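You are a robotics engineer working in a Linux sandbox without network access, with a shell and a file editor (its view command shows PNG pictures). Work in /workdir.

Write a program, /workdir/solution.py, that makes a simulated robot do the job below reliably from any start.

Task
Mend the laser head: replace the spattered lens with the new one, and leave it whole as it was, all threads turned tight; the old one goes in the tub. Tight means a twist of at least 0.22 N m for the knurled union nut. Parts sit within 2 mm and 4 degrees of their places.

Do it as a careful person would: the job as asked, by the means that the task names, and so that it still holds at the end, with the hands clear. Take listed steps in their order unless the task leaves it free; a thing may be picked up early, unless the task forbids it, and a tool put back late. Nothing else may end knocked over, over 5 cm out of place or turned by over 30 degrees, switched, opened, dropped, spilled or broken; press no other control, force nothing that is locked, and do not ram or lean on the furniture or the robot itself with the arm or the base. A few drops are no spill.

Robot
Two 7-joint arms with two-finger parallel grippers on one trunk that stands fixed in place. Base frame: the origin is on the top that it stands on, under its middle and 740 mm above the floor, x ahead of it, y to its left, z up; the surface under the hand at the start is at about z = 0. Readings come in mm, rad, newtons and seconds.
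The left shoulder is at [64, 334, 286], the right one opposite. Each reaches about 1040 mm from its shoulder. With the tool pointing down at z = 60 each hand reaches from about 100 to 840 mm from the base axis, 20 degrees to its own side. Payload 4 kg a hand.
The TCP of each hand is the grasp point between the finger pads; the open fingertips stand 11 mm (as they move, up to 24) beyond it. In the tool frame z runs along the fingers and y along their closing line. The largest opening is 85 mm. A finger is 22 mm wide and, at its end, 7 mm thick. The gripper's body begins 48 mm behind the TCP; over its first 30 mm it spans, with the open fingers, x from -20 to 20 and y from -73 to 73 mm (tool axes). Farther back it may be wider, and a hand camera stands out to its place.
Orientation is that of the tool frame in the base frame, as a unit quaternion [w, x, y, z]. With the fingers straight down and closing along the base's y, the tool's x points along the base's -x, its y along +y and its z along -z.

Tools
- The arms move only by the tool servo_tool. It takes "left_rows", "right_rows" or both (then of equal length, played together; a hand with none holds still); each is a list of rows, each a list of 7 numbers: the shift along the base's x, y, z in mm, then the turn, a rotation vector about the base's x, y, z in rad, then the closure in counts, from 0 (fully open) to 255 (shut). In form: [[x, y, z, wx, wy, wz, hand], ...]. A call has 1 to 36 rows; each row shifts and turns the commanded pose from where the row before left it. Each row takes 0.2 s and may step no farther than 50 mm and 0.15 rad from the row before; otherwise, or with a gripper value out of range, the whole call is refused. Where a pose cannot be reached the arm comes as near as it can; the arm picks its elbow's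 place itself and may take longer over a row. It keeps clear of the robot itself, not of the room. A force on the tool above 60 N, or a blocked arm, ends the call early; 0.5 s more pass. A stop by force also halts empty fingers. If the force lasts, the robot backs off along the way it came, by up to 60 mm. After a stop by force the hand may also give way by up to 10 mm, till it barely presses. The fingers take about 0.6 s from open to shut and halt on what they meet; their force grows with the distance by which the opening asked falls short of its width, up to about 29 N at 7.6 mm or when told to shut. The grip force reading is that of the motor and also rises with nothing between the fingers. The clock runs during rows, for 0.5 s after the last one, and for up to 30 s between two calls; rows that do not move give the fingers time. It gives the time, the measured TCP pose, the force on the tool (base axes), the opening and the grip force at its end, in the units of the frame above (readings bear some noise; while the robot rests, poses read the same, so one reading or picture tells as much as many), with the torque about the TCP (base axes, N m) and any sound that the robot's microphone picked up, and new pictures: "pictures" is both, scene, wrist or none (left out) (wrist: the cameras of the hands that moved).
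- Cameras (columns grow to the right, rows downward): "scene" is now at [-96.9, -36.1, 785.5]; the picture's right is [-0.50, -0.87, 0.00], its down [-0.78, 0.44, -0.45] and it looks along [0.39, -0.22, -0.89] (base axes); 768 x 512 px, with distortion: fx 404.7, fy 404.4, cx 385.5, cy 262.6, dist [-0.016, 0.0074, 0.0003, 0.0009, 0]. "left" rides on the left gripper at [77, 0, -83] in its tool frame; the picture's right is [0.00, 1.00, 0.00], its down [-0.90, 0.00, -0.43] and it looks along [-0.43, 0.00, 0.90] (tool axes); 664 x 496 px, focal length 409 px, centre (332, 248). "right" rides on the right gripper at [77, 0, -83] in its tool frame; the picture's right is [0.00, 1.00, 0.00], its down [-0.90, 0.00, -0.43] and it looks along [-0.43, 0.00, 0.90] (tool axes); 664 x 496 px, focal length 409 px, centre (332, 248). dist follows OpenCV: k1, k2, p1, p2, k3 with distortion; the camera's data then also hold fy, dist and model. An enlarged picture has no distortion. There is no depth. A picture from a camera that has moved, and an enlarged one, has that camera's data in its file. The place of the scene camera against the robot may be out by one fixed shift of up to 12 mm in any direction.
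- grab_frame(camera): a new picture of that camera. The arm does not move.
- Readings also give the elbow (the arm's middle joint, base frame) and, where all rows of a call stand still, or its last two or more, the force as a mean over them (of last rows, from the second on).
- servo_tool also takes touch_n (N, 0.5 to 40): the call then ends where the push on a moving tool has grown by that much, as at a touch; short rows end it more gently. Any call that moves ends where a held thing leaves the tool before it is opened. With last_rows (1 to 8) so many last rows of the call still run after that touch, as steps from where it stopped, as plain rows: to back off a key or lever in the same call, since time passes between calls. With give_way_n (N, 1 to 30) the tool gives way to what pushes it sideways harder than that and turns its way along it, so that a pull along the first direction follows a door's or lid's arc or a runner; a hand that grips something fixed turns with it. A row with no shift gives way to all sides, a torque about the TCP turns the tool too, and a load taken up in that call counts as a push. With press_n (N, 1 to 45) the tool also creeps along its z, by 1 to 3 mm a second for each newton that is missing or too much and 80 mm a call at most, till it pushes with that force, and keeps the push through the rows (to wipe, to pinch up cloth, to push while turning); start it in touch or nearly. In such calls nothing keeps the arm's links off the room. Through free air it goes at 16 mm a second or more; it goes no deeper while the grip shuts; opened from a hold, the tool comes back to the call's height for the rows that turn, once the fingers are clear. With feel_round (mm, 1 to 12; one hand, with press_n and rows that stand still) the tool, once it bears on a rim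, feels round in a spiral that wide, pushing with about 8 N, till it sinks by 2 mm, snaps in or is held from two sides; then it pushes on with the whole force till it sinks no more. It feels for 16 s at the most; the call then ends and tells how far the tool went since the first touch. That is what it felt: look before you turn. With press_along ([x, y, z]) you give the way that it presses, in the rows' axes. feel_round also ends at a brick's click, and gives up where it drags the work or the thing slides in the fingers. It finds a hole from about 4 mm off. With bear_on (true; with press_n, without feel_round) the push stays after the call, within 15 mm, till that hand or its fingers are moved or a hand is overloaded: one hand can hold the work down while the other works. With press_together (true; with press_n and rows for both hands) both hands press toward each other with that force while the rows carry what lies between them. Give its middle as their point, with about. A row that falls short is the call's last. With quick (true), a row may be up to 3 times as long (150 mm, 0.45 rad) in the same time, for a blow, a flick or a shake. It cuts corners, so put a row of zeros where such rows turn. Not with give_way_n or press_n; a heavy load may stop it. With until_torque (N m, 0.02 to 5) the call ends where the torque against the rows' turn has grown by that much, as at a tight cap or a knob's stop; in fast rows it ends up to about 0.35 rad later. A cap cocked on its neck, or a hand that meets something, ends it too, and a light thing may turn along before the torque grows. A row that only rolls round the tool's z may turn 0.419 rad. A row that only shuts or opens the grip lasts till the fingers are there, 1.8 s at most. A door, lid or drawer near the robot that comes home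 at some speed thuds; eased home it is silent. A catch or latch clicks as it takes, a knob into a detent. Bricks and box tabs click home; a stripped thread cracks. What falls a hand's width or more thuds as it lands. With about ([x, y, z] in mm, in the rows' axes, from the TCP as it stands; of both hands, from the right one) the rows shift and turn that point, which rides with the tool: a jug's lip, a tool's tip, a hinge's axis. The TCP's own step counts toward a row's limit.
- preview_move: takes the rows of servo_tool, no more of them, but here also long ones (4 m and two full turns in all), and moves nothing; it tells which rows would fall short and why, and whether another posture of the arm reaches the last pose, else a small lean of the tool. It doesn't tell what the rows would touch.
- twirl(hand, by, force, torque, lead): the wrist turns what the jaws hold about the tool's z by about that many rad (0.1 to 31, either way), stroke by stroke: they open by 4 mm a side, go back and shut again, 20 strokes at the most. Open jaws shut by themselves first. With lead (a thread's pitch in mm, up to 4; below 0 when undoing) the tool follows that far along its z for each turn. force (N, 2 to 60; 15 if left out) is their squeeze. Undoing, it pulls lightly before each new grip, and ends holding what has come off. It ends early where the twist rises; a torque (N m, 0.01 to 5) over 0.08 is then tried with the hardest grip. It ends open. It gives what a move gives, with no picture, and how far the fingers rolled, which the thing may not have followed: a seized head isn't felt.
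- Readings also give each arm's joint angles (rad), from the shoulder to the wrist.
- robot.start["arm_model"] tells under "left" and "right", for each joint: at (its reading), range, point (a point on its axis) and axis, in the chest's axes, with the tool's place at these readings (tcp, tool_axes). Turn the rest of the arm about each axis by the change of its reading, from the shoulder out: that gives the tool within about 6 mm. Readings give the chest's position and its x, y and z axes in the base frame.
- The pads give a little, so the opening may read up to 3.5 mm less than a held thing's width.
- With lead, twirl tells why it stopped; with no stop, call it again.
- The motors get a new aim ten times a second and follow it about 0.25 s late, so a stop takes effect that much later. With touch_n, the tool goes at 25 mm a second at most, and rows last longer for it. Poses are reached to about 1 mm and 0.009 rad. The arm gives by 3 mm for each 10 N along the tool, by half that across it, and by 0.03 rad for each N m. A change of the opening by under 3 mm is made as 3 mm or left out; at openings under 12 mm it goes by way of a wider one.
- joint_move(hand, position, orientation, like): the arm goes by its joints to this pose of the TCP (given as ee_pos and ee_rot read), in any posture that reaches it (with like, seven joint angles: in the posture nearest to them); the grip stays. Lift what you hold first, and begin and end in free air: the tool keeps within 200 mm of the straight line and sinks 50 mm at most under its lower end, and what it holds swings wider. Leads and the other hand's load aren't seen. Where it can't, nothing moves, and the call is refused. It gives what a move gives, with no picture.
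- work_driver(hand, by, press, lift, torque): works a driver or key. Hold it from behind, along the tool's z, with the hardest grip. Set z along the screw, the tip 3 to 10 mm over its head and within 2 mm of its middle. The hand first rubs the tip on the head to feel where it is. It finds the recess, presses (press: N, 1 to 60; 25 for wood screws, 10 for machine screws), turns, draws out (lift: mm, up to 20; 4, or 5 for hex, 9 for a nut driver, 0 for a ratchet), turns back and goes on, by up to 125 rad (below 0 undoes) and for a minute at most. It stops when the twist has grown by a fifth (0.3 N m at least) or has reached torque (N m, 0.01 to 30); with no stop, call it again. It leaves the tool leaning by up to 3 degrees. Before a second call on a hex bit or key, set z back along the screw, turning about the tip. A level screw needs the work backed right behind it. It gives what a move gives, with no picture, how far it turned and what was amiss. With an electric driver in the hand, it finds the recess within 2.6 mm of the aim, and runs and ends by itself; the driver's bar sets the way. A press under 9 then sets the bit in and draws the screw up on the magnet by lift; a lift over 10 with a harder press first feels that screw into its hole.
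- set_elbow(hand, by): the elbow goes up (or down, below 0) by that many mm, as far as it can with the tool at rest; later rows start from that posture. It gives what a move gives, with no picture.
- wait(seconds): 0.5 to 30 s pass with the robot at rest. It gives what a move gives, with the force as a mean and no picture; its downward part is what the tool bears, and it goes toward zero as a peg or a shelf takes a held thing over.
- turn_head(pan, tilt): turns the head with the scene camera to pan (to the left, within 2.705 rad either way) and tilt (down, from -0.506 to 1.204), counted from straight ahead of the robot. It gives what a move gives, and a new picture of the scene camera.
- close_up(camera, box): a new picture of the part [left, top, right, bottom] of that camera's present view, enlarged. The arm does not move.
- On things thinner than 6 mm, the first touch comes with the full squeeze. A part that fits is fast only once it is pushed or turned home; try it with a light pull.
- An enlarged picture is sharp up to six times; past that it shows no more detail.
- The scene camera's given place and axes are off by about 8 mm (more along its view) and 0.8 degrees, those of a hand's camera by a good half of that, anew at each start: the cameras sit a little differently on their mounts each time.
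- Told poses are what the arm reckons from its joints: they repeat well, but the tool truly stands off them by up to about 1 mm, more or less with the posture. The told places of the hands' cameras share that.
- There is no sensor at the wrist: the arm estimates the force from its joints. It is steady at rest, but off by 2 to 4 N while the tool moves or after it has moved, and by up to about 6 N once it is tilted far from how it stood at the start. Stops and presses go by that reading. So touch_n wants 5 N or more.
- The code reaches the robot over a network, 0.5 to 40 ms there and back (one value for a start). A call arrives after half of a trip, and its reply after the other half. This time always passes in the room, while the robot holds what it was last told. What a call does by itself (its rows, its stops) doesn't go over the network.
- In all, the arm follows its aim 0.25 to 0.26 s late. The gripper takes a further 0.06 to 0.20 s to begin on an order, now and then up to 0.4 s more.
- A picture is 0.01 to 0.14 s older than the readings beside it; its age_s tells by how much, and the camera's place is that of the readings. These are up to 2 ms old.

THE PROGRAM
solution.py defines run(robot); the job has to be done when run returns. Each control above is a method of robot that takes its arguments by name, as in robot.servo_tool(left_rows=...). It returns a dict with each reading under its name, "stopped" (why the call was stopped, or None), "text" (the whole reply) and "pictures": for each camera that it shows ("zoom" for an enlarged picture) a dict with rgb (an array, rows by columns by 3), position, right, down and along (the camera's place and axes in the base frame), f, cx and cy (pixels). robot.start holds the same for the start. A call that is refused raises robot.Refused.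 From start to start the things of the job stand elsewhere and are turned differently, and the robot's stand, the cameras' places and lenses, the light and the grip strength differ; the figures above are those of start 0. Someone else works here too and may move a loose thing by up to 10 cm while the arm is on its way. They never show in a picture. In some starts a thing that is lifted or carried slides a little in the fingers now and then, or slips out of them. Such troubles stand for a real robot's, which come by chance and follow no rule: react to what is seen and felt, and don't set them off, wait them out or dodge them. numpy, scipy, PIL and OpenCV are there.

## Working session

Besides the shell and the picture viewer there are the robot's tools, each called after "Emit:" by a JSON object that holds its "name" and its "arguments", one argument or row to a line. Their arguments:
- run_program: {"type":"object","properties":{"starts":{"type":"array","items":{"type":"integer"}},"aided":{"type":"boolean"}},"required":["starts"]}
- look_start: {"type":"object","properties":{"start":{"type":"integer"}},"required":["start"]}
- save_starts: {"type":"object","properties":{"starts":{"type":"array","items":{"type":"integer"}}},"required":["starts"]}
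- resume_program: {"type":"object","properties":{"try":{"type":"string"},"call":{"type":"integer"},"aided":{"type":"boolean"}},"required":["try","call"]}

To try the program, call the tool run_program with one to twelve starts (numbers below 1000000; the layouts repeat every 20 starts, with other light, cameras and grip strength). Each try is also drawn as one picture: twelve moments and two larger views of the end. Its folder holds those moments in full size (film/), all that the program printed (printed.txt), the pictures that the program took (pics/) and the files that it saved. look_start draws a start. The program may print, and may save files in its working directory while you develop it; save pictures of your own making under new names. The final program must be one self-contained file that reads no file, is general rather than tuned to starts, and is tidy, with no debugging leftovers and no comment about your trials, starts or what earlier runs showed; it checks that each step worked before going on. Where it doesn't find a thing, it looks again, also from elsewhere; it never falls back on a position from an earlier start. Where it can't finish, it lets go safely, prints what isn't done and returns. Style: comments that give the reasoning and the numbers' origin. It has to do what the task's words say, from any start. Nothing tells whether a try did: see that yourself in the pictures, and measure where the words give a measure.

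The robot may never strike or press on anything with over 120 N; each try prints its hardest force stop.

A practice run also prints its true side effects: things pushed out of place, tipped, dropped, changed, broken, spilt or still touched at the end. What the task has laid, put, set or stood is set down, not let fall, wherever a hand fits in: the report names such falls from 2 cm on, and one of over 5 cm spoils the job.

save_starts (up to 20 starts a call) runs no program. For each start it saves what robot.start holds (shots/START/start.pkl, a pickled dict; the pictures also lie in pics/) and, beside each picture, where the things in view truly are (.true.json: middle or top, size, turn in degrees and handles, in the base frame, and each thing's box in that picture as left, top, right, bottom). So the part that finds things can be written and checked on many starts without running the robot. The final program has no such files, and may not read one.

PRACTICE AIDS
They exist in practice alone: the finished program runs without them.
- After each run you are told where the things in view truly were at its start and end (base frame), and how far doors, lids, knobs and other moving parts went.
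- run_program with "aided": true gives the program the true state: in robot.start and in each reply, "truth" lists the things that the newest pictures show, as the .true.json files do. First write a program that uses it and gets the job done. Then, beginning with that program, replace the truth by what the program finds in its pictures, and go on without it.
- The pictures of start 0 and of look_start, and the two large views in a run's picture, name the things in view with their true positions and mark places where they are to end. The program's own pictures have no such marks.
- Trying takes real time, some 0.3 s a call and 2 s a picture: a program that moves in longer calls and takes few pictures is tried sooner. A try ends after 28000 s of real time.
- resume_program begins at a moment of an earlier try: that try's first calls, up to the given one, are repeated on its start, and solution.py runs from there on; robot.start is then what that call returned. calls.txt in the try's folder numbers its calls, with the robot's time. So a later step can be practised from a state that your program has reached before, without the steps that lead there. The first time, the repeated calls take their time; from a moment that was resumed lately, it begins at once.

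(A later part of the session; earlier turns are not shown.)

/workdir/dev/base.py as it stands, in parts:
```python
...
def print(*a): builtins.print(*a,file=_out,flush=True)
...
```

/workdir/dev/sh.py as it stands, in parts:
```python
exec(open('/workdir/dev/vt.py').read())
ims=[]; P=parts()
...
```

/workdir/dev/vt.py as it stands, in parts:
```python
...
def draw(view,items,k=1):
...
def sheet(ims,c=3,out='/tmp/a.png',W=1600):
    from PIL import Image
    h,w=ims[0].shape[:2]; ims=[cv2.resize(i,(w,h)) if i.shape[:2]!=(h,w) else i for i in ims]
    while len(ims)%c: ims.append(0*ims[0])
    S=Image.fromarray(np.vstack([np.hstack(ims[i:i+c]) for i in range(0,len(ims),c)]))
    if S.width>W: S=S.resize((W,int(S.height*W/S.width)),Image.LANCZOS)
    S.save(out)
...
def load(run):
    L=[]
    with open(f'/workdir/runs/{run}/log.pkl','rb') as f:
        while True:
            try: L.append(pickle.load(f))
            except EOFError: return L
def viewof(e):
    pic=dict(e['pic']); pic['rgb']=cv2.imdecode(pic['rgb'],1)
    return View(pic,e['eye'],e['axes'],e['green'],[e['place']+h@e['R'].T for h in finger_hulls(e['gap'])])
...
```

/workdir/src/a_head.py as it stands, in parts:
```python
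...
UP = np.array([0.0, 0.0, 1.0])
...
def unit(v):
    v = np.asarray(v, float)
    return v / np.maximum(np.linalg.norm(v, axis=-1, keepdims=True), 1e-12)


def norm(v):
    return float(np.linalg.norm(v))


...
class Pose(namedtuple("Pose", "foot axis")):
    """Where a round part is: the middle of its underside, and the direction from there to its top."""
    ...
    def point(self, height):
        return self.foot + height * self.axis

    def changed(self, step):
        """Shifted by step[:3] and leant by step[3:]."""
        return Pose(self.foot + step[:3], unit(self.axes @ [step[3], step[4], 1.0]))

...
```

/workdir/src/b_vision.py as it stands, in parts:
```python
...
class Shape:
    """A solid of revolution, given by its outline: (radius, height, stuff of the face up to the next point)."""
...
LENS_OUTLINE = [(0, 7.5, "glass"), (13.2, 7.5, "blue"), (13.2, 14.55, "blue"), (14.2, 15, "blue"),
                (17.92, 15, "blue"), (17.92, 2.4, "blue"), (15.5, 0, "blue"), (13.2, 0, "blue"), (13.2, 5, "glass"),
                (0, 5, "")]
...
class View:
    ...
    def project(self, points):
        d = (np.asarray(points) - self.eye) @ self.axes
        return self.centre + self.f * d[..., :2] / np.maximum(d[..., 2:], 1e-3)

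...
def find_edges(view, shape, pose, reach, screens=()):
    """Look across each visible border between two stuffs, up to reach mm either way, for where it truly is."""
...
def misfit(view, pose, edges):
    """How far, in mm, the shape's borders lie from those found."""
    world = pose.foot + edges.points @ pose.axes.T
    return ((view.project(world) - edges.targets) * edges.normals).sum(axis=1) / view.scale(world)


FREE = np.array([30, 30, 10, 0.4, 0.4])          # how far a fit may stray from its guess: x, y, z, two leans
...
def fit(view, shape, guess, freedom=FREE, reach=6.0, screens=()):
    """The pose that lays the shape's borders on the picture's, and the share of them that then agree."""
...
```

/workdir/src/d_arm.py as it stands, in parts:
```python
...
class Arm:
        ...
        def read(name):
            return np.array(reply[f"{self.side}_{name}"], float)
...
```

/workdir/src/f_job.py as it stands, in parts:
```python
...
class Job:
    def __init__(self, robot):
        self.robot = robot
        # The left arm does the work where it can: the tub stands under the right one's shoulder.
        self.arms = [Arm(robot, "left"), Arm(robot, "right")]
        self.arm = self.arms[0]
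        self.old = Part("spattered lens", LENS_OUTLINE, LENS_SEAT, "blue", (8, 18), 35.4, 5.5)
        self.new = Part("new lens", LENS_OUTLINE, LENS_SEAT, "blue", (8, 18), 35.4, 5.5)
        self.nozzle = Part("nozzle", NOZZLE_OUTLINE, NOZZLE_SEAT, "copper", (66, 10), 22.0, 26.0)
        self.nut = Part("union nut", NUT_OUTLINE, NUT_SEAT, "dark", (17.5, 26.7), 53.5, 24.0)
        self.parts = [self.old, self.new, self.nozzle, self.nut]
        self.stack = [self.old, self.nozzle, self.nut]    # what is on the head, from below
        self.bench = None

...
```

View /tmp/a.png

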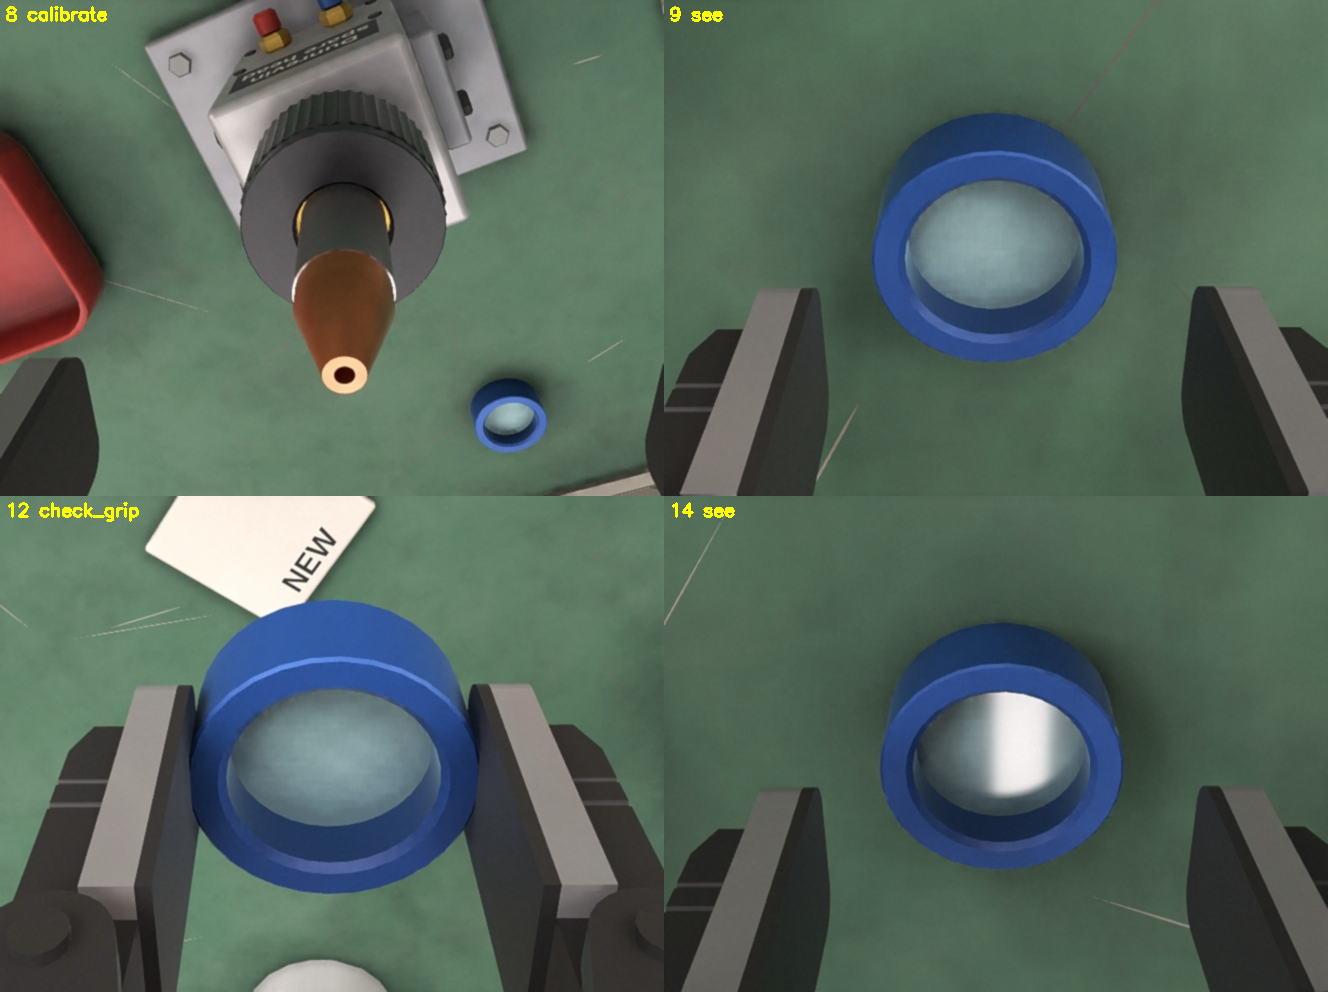

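```bash
cd /workdir && cat > /tmp/t5.py <<'EOF'
exec(open('/workdir/dev/vt.py').read())
L=load('013_start0'); M=load('012_start0')
def tr(e,n):
    t=[t for t in e['truth'] if t['name']==n]; return t[0] if t else None
P0=dict(gt=7.5,gb=4.0,ri=13.2,ci=0.9,ro=17.95,co=0.8,cob=0.9,H=15.)
names=list(P0)
def shp(P):
    g=P.get; H=g('H')
    return Shape([(0,g('gt'),'glass'),(g('ri'),g('gt'),'blue'),(g('ri'),H-g('ci'),'blue'),(g('ri')+g('ci'),H,'blue'),(g('ro')-g('co'),H,'blue'),(g('ro'),H-g('co'),'blue'),(g('ro'),g('cob'),'blue'),(g('ro')-g('cob'),0,'blue'),(g('ri')+g('ci'),0,'blue'),(g('ri'),g('ci'),'blue'),(g('ri'),g('gb'),'glass'),(0,g('gb'),'')])
items=[]
for i in (9,12,13,14,28,31,32,33):
    e=L[i]; n='new lens' if i<20 else 'spattered lens'
    t=tr(e,n); print(i,e['tag'],t and (t['centre'],t['tilt'],t['size'] if 'size' in t else ''))
    items.append((e,Pose(np.array(t['centre'])-7.5*UP,UP),np.array([.7,.7,.5,.01,.01])))
for i in (10,11,29,30):
    e=L[i]; n='new lens' if i<20 else 'spattered lens'; t=tr(e,n); ax=unit([0,1,0.05])
    v=viewof(e); p,a=fit(v,shp(P0),Pose(np.array(t['centre'])-7.5*ax,ax),FREE,8.0); print(i,p,a,t['centre'])
    items.append((e,p,np.array([5,5,5,.03,.03])))
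views=[viewof(e) for e,_,_ in items]; n=len(items); p0=np.array([P0[k] for k in names])
x=np.zeros(5*n+len(names))
def unpack(x): return x[:5*n].reshape(n,5),dict(zip(names,p0+x[5*n:]))
for it,reach in enumerate([3,2,2,1.5,1,1,.8,.8,.8]):
    d,P=unpack(x); E=[]; S=shp(P)
    for i,((e,g,_),v) in enumerate(zip(items,views)):
        ed=find_edges(v,S,g.changed(d[i]),reach)
        r=np.hypot(*ed.points[:,:2].T); z=ed.points[:,2]; a=np.arctan2(ed.points[:,1],ed.points[:,0])
        dd=np.c_[S.r1-S.r0,S.z1-S.z0]; q=np.stack([r[:,None]-S.r0,z[:,None]-S.z0],-1); f=np.clip((q*dd).sum(-1)/(dd*dd).sum(-1),0,1); dist=np.linalg.norm(q-f[...,None]*dd,axis=-1); s=dist.argmin(1)
        E.append((ed,a,s,f[np.arange(len(s)),s]))
    def res(x):
        d,P=unpack(x); o=[]; S=shp(P)
        for i,((e,g,sd),v,(ed,a,s,f)) in enumerate(zip(items,views,E)):
            r=S.r0[s]+f*(S.r1-S.r0)[s]; z=S.z0[s]+f*(S.z1-S.z0)[s]
            m=misfit(v,g.changed(d[i]),ed._replace(points=np.c_[r*np.cos(a),r*np.sin(a),z]))/(reach/5)
            o+= [np.sign(m)*np.sqrt(np.log1p(m*m))*0.45, d[i]/sd]
        return np.concatenate(o+[x[5*n:]/np.array([0.02 if k in('ro',) or it<1 else 0.3 if k=='H' else 1.5 for k in names])])
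    x=least_squares(res,x,max_nfev=7).x
d,P=unpack(x); print({k:round(float(v),2) for k,v in P.items()}); print(d)
sheet([draw(views[i],[(shp(P),items[i][1].changed(d[i]))]) for i in (0,1,2,4,5,8,9,10,11)],W=2000)
EOF
python3 /tmp/t5.py
```

```text
9 see ([458.0, -84.0, 8.0], 0, [36.0, 36.0, 15.0])
12 check_grip ([301.0, -20.0, 309.0], 0, [36.0, 36.0, 15.0])
13 check_grip ([135.0, -99.0, 18.0], 1, [36.0, 36.0, 15.0])
14 see ([136.0, -99.0, 8.0], 0, [36.0, 36.0, 15.0])
28 see ([275.0, -100.0, 107.0], 0, [36.0, 36.0, 15.0])
31 check_grip ([301.0, -21.0, 309.0], 0, [36.0, 36.0, 15.0])
32 check_grip ([146.0, 9.0, 18.0], 0, [36.0, 36.0, 15.0])
33 see ([146.0, 9.0, 8.0], 0, [36.0, 36.0, 15.0])
10 Pose(foot=array([300.74, -44.66, 329.75]), axis=array([-0.01,  1.  ,  0.05])) 1.0 [301.0, -41.0, 329.0]
11 Pose(foot=array([301.1 , -45.66, 330.57]), axis=array([-0.  ,  1.  ,  0.05])) 0.9696969696969697 [301.0, -41.0, 329.0]
29 Pose(foot=array([299.72, -45.24, 330.01]), axis=array([-0.01,  1.  ,  0.07])) 0.9854014598540146 [300.0, -41.0, 328.0]
30 Pose(foot=array([300.04, -45.87, 330.75]), axis=array([-0.  ,  1.  ,  0.04])) 0.9777777777777777 [300.0, -41.0, 328.0]
{'gt': 7.11, 'gb': 3.93, 'ri': 13.11, 'ci': 0.89, 'ro': 17.94, 'co': 0.06, 'cob': 0.43, 'H': 14.68}
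[[ 0.25 -0.21 -0.42 -0.    0.  ]
 [ 0.01  0.54  0.   -0.    0.  ]
 [ 0.39  0.49  0.48 -0.   -0.  ]
 [ 0.06  0.18 -0.38  0.    0.  ]
 [-0.2   0.13 -0.26  0.   -0.  ]
 [-0.5  -0.01  0.2   0.   -0.  ]
 [ 0.3  -0.27  0.46  0.   -0.  ]
 [ 0.3  -0.03 -0.49  0.   -0.  ]
 [-0.    0.3   0.07  0.    0.01]
 [-0.02  1.21 -0.59 -0.    0.01]
 [ 0.    0.32  0.07 -0.    0.01]
 [ 0.    1.17 -0.6  -0.    0.  ]]
```

View /tmp/a.png

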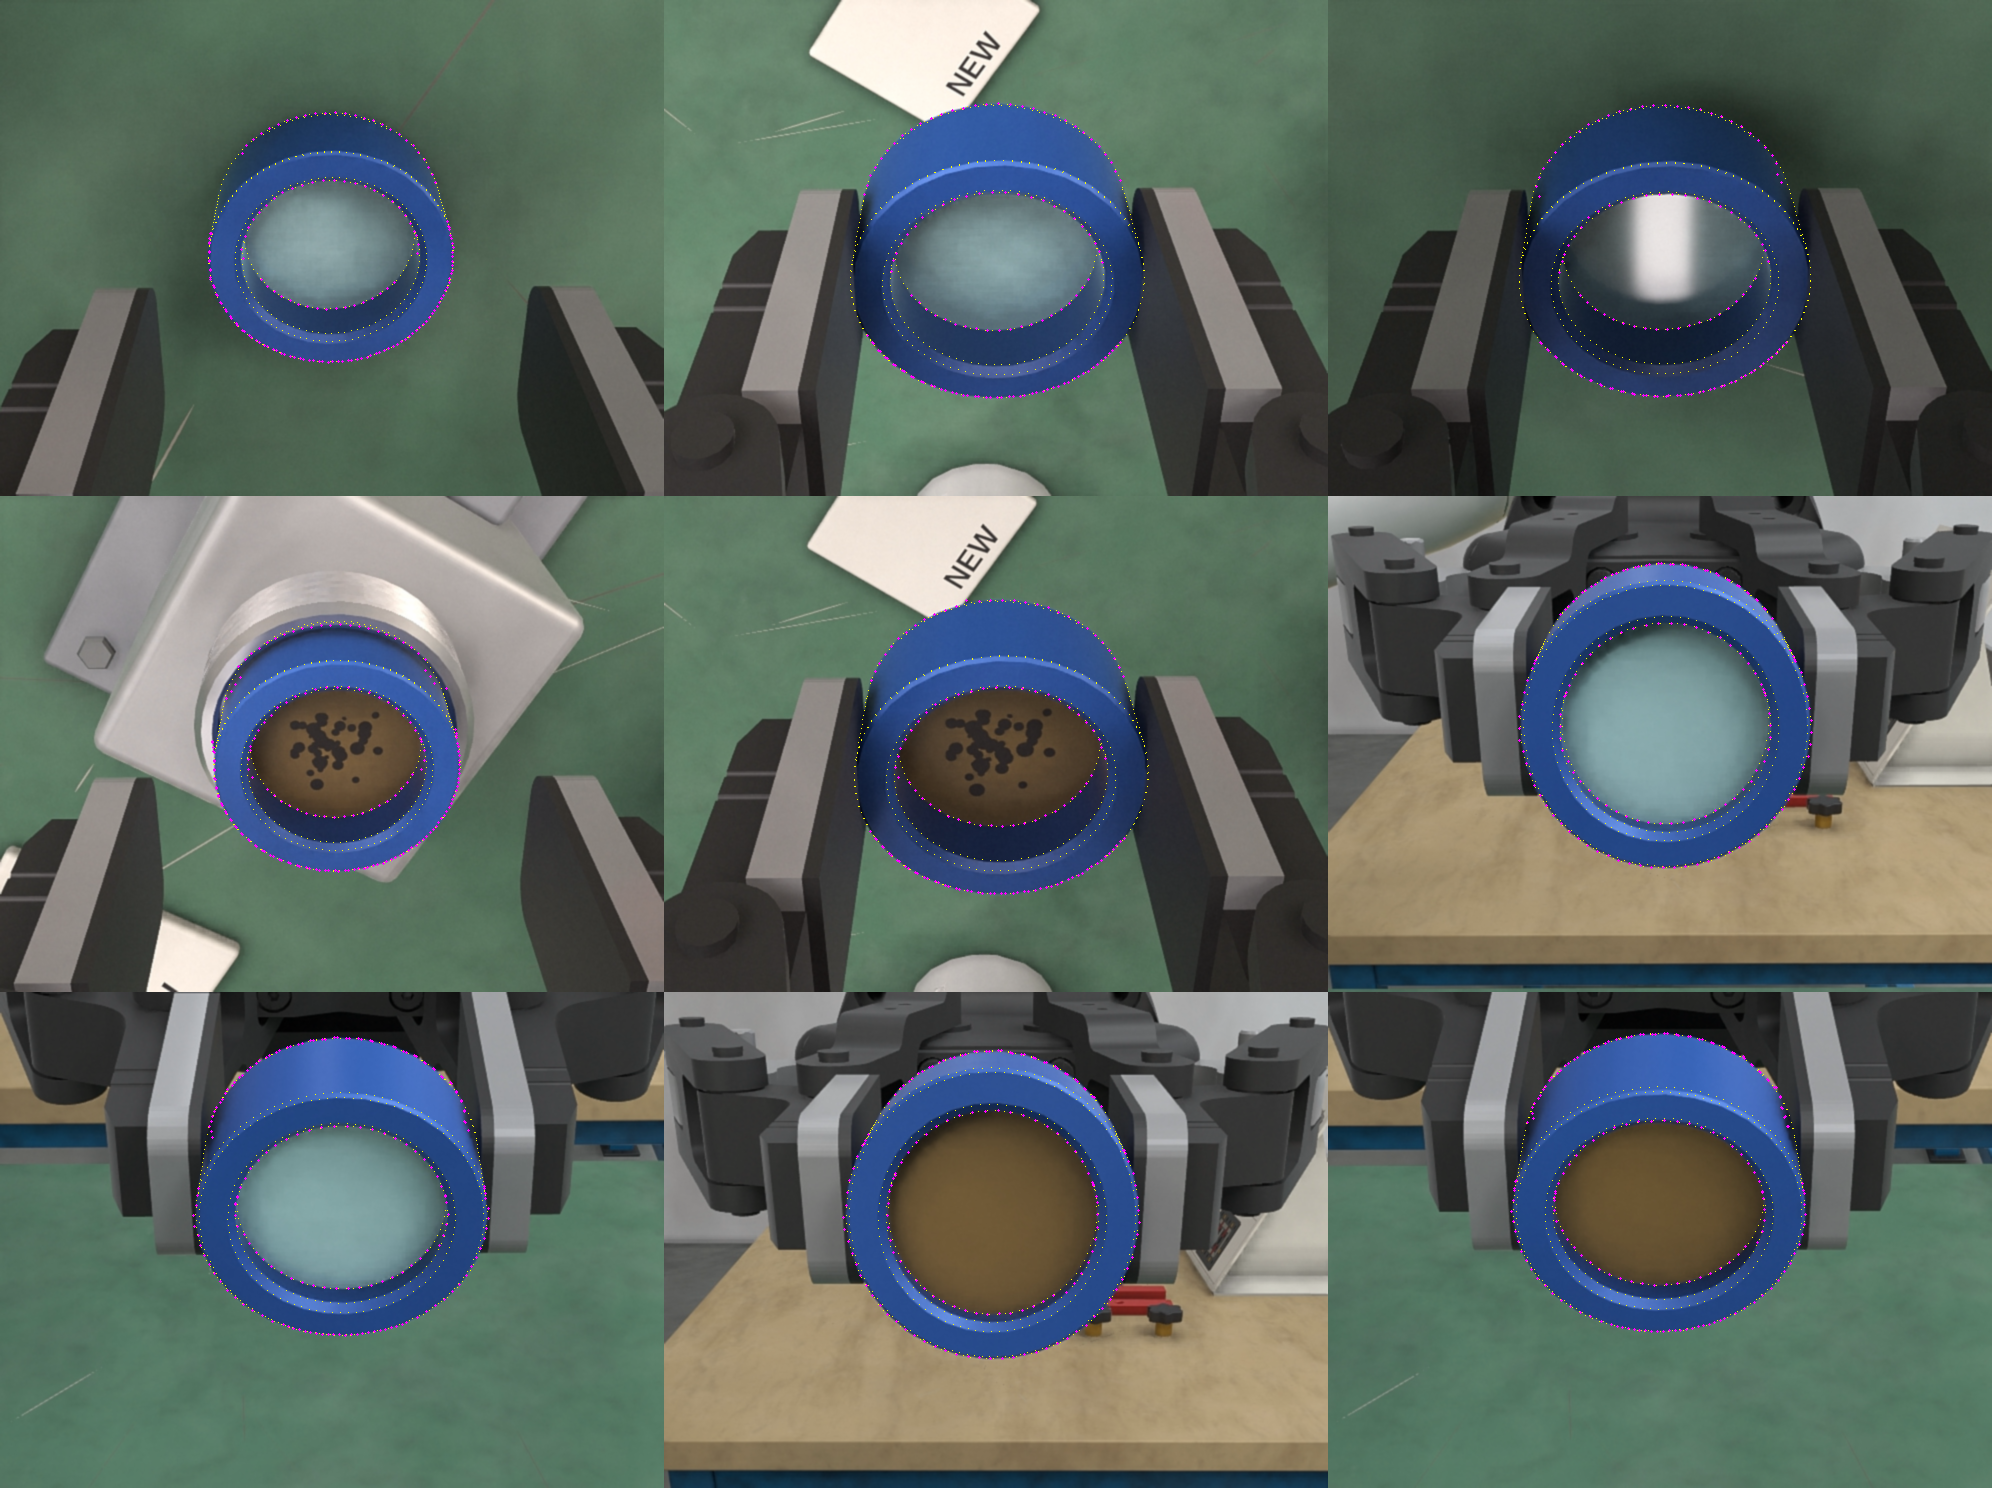

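```bash
cd /workdir && cat > /tmp/t6.py <<'EOF'
exec(open('/workdir/dev/vt.py').read())
def mk(gt=7.2,gb=4,ri=13.1,ci=1,ro=17.95,co=.5,cob=.6,H=15):
    return Shape([(0,gt,'glass'),(ri,gt,'blue'),(ri,H-ci,'blue'),(ri+ci,H,'blue'),(ro-co,H,'blue'),(ro,H-co,'blue'),(ro,cob,'blue'),(ro-cob,0,'blue'),(ri+ci,0,'blue'),(ri,ci,'blue'),(ri,gb,'glass'),(0,gb,'')])
for run in ('013_start0','012_start0','012_start7'):
  L=load(run)
  for i,e in enumerate(L):
    if e['tag'] not in('see','check_grip'): continue
    for t in e['truth']:
        if 'lens' not in t['name']: continue
        c=np.array(t['centre']); v=viewof(e); px=v.project(c)
        if norm(px-[332,248])>120: continue
        o=[]
        for S in (Shape(LENS_OUTLINE),mk(),mk(7.11,3.93,13.11,.89,17.94,.06,.43,14.68),mk(co=.6,cob=.8,gt=7.3)):
            p,a=fit(v,S,Pose(c-7.5*UP,UP),FREE,6.); o.append(f"{e['R'].T@(p.point(7.5)-c)} {np.degrees(p.tilt):.1f} {a:.2f}")
        p,a=fit(v,mk(),Pose(c+7.5*UP,-UP),FREE,6.)
        print(run,i,e['tag'][:5],' | '.join(o),'flip',round(a,2),round(np.degrees(p.tilt)),p.point(7.5)-c)
EOF
python3 /tmp/t6.py
```

```text
013_start0 9 see [ 0.75 -0.06  0.23] 0.6 0.92 | [ 0.43 -0.04  0.26] 0.0 0.90 | [ 0.28 -0.02  0.48] 0.2 0.92 | [ 0.58 -0.06  0.03] 0.2 0.90 flip 0.78 180 [ 0.7  -0.62  0.7 ]
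013_start0 12 check [ 0.78 -0.39 -1.03] 1.0 0.96 | [-0.3  -0.3  -0.23] 0.2 0.97 | [-0.49 -0.29  0.  ] 0.3 0.97 | [-0.07 -0.33 -0.57] 0.1 0.96 flip 0.79 180 [-0.13  0.64 -0.04]
013_start0 13 check [ 0.9  -0.55 -1.6 ] 0.7 0.91 | [-0.23 -0.39 -0.77] 0.5 0.97 | [-0.45 -0.38 -0.49] 0.3 0.96 | [ 0.01 -0.41 -1.12] 0.4 0.97 flip 0.8 179 [ 0.41 -0.13  1.32]
013_start0 14 see [ 0.47 -0.08 -0.07] 0.5 0.93 | [-0.04 -0.05  0.18] 0.2 0.95 | [-0.25 -0.07  0.51] 0.2 0.96 | [ 0.13 -0.05 -0.07] 0.1 0.95 flip 0.81 179 [ 0.11 -1.6   2.52]
013_start0 16 check [0. 0. 0.] 0.0 0.00 | [0. 0. 0.] 0.0 0.00 | [0. 0. 0.] 0.0 0.00 | [0. 0. 0.] 0.0 0.00 flip 0.0 180 [0. 0. 0.]
013_start0 22 see [ 2.9  -0.39 -8.99] 5.8 0.23 | [ 2.37 -0.47 -9.43] 6.7 0.22 | [ 2.41 -0.5  -9.78] 7.0 0.17 | [ 2.46 -0.47 -9.49] 6.4 0.22 flip 0.0 179 [ 2.11 -2.53 -0.12]
013_start0 28 see [0.06 0.09 0.37] 0.2 0.88 | [-0.33  0.11  0.43] 0.5 0.91 | [-0.35  0.11  0.46] 0.3 0.92 | [-0.25  0.1   0.25] 0.4 0.91 flip 0.0 178 [-0.14  0.28 -0.09]
013_start0 31 check [ 1.05  0.36 -1.17] 0.1 0.95 | [-0.1   0.43 -0.34] 0.8 0.98 | [-0.27  0.43 -0.14] 0.5 0.98 | [ 0.12  0.41 -0.66] 0.8 0.97 flip 0.79 179 [-0.3  -0.31  0.7 ]
013_start0 32 check [ 1.82 -0.38 -1.76] 0.6 0.92 | [ 0.58 -0.36 -0.8 ] 0.7 0.93 | [ 0.39 -0.35 -0.57] 0.5 0.94 | [ 0.81 -0.38 -1.14] 0.6 0.93 flip 0.57 179 [ 0.37 -0.06  0.26]
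013_start0 33 see [ 0.61 -0.35  0.22] 0.4 0.95 | [ 0.07 -0.31  0.47] 0.5 0.95 | [-0.04 -0.31  0.65] 0.4 0.97 | [ 0.23 -0.32  0.24] 0.2 0.95 flip 0.79 179 [ 0.39 -1.26  1.56]
012_start0 10 check [ 0.88 -0.08 -1.11] 7.4 0.12 | [ 0.06 -0.04 -1.2 ] 8.2 0.11 | [-0.01 -0.03 -1.2 ] 8.2 0.09 | [ 0.15 -0.04 -1.18] 8.1 0.12 flip 0.0 180 [ 2.7  3.6 -0. ]
012_start0 14 see [ 2.76 -0.08 -9.74] 4.5 0.22 | [  2.64  -0.22 -11.36] 4.5 0.22 | [  2.7   -0.23 -11.68] 4.3 0.17 | [  2.67  -0.21 -11.26] 4.5 0.22 flip 0.0 179 [ 1.21 -2.2  -0.1 ]
012_start0 15 check [ 1.9   0.1  -4.61] 2.5 0.48 | [ 1.63  0.11 -5.13] 4.4 0.48 | [ 0.95  0.19 -3.18] 3.7 0.42 | [ 1.63  0.13 -5.  ] 4.1 0.48 flip 0.49 176 [ 0.41 -0.98  3.46]
012_start0 18 see [ 0.02 -0.08  0.59] 0.4 0.89 | [-0.28 -0.07  0.56] 0.3 0.89 | [-0.3  -0.08  0.59] 0.0 0.89 | [-0.2  -0.07  0.4 ] 0.2 0.91 flip 0.8 177 [-0.38  0.78 -1.29]
012_start0 20 check [ 1.52 -0.61 -0.74] 0.4 0.96 | [ 0.39 -0.55  0.08] 0.9 0.97 | [ 0.23 -0.54  0.26] 0.6 0.97 | [ 0.6  -0.57 -0.23] 0.9 0.97 flip 0.8 179 [ 0.67 -0.31  0.2 ]
012_start0 21 check [ 1.6  -0.5  -1.11] 1.3 0.81 | [ 0.21 -0.51  0.02] 1.3 0.85 | [ 0.01 -0.49  0.28] 1.1 0.86 | [ 0.48 -0.52 -0.35] 1.4 0.86 flip 0.65 179 [-0.14  0.61 -0.69]
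012_start0 22 see [ 0.45 -0.09  1.15] 0.7 0.76 | [ 0.37 -0.09  0.83] 1.0 0.76 | [ 0.26 -0.08  0.98] 0.9 0.82 | [ 0.54 -0.1   0.57] 0.9 0.75 flip 0.0 177 [ 0.7  -0.55 -0.02]
012_start0 23 see [ 0.71 -0.16  0.23] 0.5 0.88 | [ 0.41 -0.15  0.2 ] 0.1 0.91 | [ 0.23 -0.13  0.46] 0.1 0.92 | [ 0.57 -0.16 -0.03] 0.2 0.91 flip 0.77 180 [ 1.05 -0.8   1.34]
012_start0 24 check [ 1.77  0.13 -0.55] 0.6 0.95 | [0.65 0.12 0.23] 0.9 0.95 | [0.44 0.13 0.5 ] 0.8 0.95 | [ 0.9   0.1  -0.12] 0.8 0.95 flip 0.8 179 [ 0.44 -0.6   0.02]
012_start0 25 check [ 1.43 -0.51 -1.58] 1.6 0.98 | [ 0.39 -0.44 -0.86] 1.4 0.97 | [ 0.2  -0.42 -0.62] 1.3 0.97 | [ 0.64 -0.47 -1.2 ] 1.4 0.98 flip 0.02 178 [0.16 0.14 0.42]
012_start0 26 check [ 1.33 -0.62 -1.32] 0.2 0.97 | [ 0.14 -0.53 -0.4 ] 0.8 0.97 | [-0.05 -0.52 -0.18] 0.6 0.98 | [ 0.37 -0.55 -0.73] 0.8 0.98 flip 0.8 179 [0.5  0.13 0.45]
012_start0 27 see [0.16 0.3  0.76] 0.3 0.90 | [0.06 0.29 0.43] 0.2 0.83 | [0.01 0.3  0.52] 0.2 0.87 | [0.15 0.29 0.27] 0.2 0.84 flip 0.09 178 [-1.68  2.55 -4.78]
012_start0 31 check [ 0.67 -0.11 -1.  ] 0.9 0.50 | [ 0.52 -0.1  -2.  ] 3.4 0.48 | [ 0.26 -0.03 -1.28] 3.1 0.41 | [ 0.56 -0.11 -1.97] 3.2 0.48 flip 0.0 179 [ 0.08 -0.04 -0.16]
012_start0 32 check [ 2.61 -0.01 -6.13] 3.2 0.38 | [ 2.71 -0.04 -7.73] 5.6 0.39 | [ 2.23 -0.03 -6.52] 5.1 0.31 | [ 2.6  -0.01 -7.31] 5.3 0.39 flip 0.35 175 [ 0.4  -1.16  3.93]
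012_start0 33 see [ 2.65 -0.23 -9.34] 5.1 0.22 | [  2.29  -0.29 -10.37] 5.6 0.22 | [ 0.44 -0.13 -3.03] 10.7 0.17 | [  2.35  -0.28 -10.36] 5.4 0.21 flip 0.0 178 [ 2.19 -2.86 -0.13]
012_start0 39 see [0. 0. 0.] 0.0 0.00 | [0. 0. 0.] 0.0 0.00 | [0. 0. 0.] 0.0 0.00 | [0. 0. 0.] 0.0 0.00 flip 0.0 180 [0. 0. 0.]
012_start7 10 check [ 0.89 -0.41 -0.92] 7.2 0.12 | [ 0.06 -0.44 -0.99] 7.8 0.11 | [ 0.01 -0.45 -1.01] 8.1 0.09 | [ 0.15 -0.44 -0.97] 7.7 0.12 flip 0.0 180 [ 1.62 18.51  0.  ]
012_start7 14 see [ 0.49 -0.02 -1.49] 9.9 0.16 | [-0.27  0.03 -1.49] 10.6 0.16 | [-0.33  0.03 -1.49] 10.7 0.12 | [-0.19  0.03 -1.5 ] 10.6 0.16 flip 0.0 176 [-0.35 -1.01 -0.01]
012_start7 15 check [ 0.75  0.14 -2.88] 3.1 0.48 | [ 0.94  0.21 -4.84] 4.9 0.48 | [ 0.52  0.22 -3.69] 4.6 0.40 | [ 0.77  0.19 -4.22] 4.7 0.47 flip 0.41 176 [-0.41  1.15 -1.62]
012_start7 21 see [-0.4   0.31  0.67] 0.4 0.88 | [-0.71  0.29  0.72] 0.4 0.80 | [-0.69  0.3   0.7 ] 0.0 0.83 | [-0.64  0.28  0.55] 0.4 0.86 flip 0.48 175 [-0.87  2.38 -4.16]
012_start7 23 check [ 0.76  0.35 -1.41] 1.1 0.92 | [-0.45  0.32 -0.35] 1.0 0.96 | [-0.6   0.31 -0.15] 0.7 0.96 | [-0.21  0.34 -0.71] 1.1 0.96 flip 0.8 179 [-0.28 -0.33  1.43]
012_start7 24 check [ 0.86  0.62 -1.64] 1.3 0.82 | [-0.58  0.53 -0.28] 2.1 0.83 | [-0.82  0.51  0.06] 1.8 0.85 | [-0.3   0.55 -0.69] 2.2 0.83 flip 0.0 176 [-0.7  -1.23  0.26]
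012_start7 25 see [-0.94 -0.61  0.85] 0.9 0.74 | [-1.09 -0.62  0.61] 1.1 0.76 | [-1.2  -0.62  0.76] 0.9 0.82 | [-0.91 -0.61  0.31] 1.0 0.75 flip 0.6 180 [-0.08  0.71  0.4 ]
012_start7 26 see [-0.32  0.61  0.56] 0.3 0.85 | [-0.69  0.6   0.66] 0.4 0.88 | [-0.87  0.56  0.92] 0.4 0.90 | [-0.49  0.62  0.32] 0.2 0.88 flip 0.74 180 [-0.63 -0.32  1.24]
012_start7 27 check [ 0.61  0.64 -1.54] 1.4 0.87 | [-0.68  0.62 -0.4 ] 0.3 0.91 | [-0.92  0.59 -0.07] 0.4 0.91 | [-0.4   0.64 -0.82] 0.5 0.90 flip 0.76 180 [-0.65  0.71  0.47]
```

```bash
cd /workdir && cat > /tmp/t7.py <<'EOF'
exec(open('/workdir/dev/vt.py').read())
L=load('012_start7'); ims=[]
for i in (1,2,3,4):
    v=viewof(L[i]); im=np.clip(v.rgb,0,255).astype(np.uint8).copy()
    im[v.clear==0]=im[v.clear==0]*0.6+np.array([80,0,0])
    for r,z,c in ((50,0,(255,255,0)),(70,0,(0,255,255)),(50,100,(255,0,255)),(50,200,(255,0,0))):
        a=np.arange(200)*np.pi/100
        for u in v.project(np.c_[r*np.cos(a),r*np.sin(a),z+0*a]): cv2.circle(im,tuple(np.clip(u,-999,9999).astype(int).tolist()),0,c,-1)
    ims.append(im)
sheet(ims,c=2)
EOF
python3 /tmp/t7.py; ls runs/012_start0; sed -n 1,200p runs/012_start0/printed.txt | head -20; python3 - <<'EOF'
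import pickle
s=pickle.load(open('/workdir/shots/0/start.pkl','rb'))
print(s.keys())
for j in s['arm_model']['left']['joints'] if 'joints' in s['arm_model']['left'] else []: print(j)
print(s['arm_model']['left'] if 'joints' not in s['arm_model']['left'] else '')
EOF
```

```text
calls.txt
film
film.png
log.pkl
out.txt
pics
printed.txt
solution.py
dict_keys(['stopped', 'text', 'time_s', 'left_ee_pos', 'left_ee_rot', 'left_ft_force', 'left_ft_torque', 'left_finger_gap', 'left_finger_force', 'left_joint angles', 'left_elbow', 'right_ee_pos', 'right_ee_rot', 'right_ft_force', 'right_ft_torque', 'right_finger_gap', 'right_finger_force', 'right_joint angles', 'right_elbow', 'chest position', 'chest axes', 'head pan, tilt', 'pictures', 'arm_model'])
{'at': [0.8512, 0.35954, 0.10908, 0.9259, -0.03979, 1.85738, 2.38133], 'range': [[-3.05433, 3.05433], [-2.19911, 2.19911], [-3.05433, 3.05433], [0.03491, 2.53073], [-3.05433, 3.05433], [-2.04204, 2.04204], [-3.05433, 3.05433]], 'point': [[60.0, 330.0, -128.3], [64.0, 333.5, 0.0], [117.6, 282.1, 197.0], [162.1, 221.8, 393.7], [302.6, 79.4, 452.5], [376.1, 9.2, 482.5], [376.1, 9.0, 315.0]], 'axis': [[0.0, 0.0, -1.0], [0.752, 0.6591, 0.0], [0.2319, -0.2646, 0.9361], [0.6803, 0.7319, 0.0383], [0.695, -0.6609, 0.2833], [0.6891, 0.7247, 0.0001], [0.0005, -0.0003, -1.0]], 'slides': [False, False, False, False, False, False, False], 'tcp': [376.1, 9.0, 173.0], 'tool_axes': [[-1.0, 0.0, -0.0005], [0.0, 1.0, -0.0003], [0.0005, -0.0003, -1.0]]}
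```

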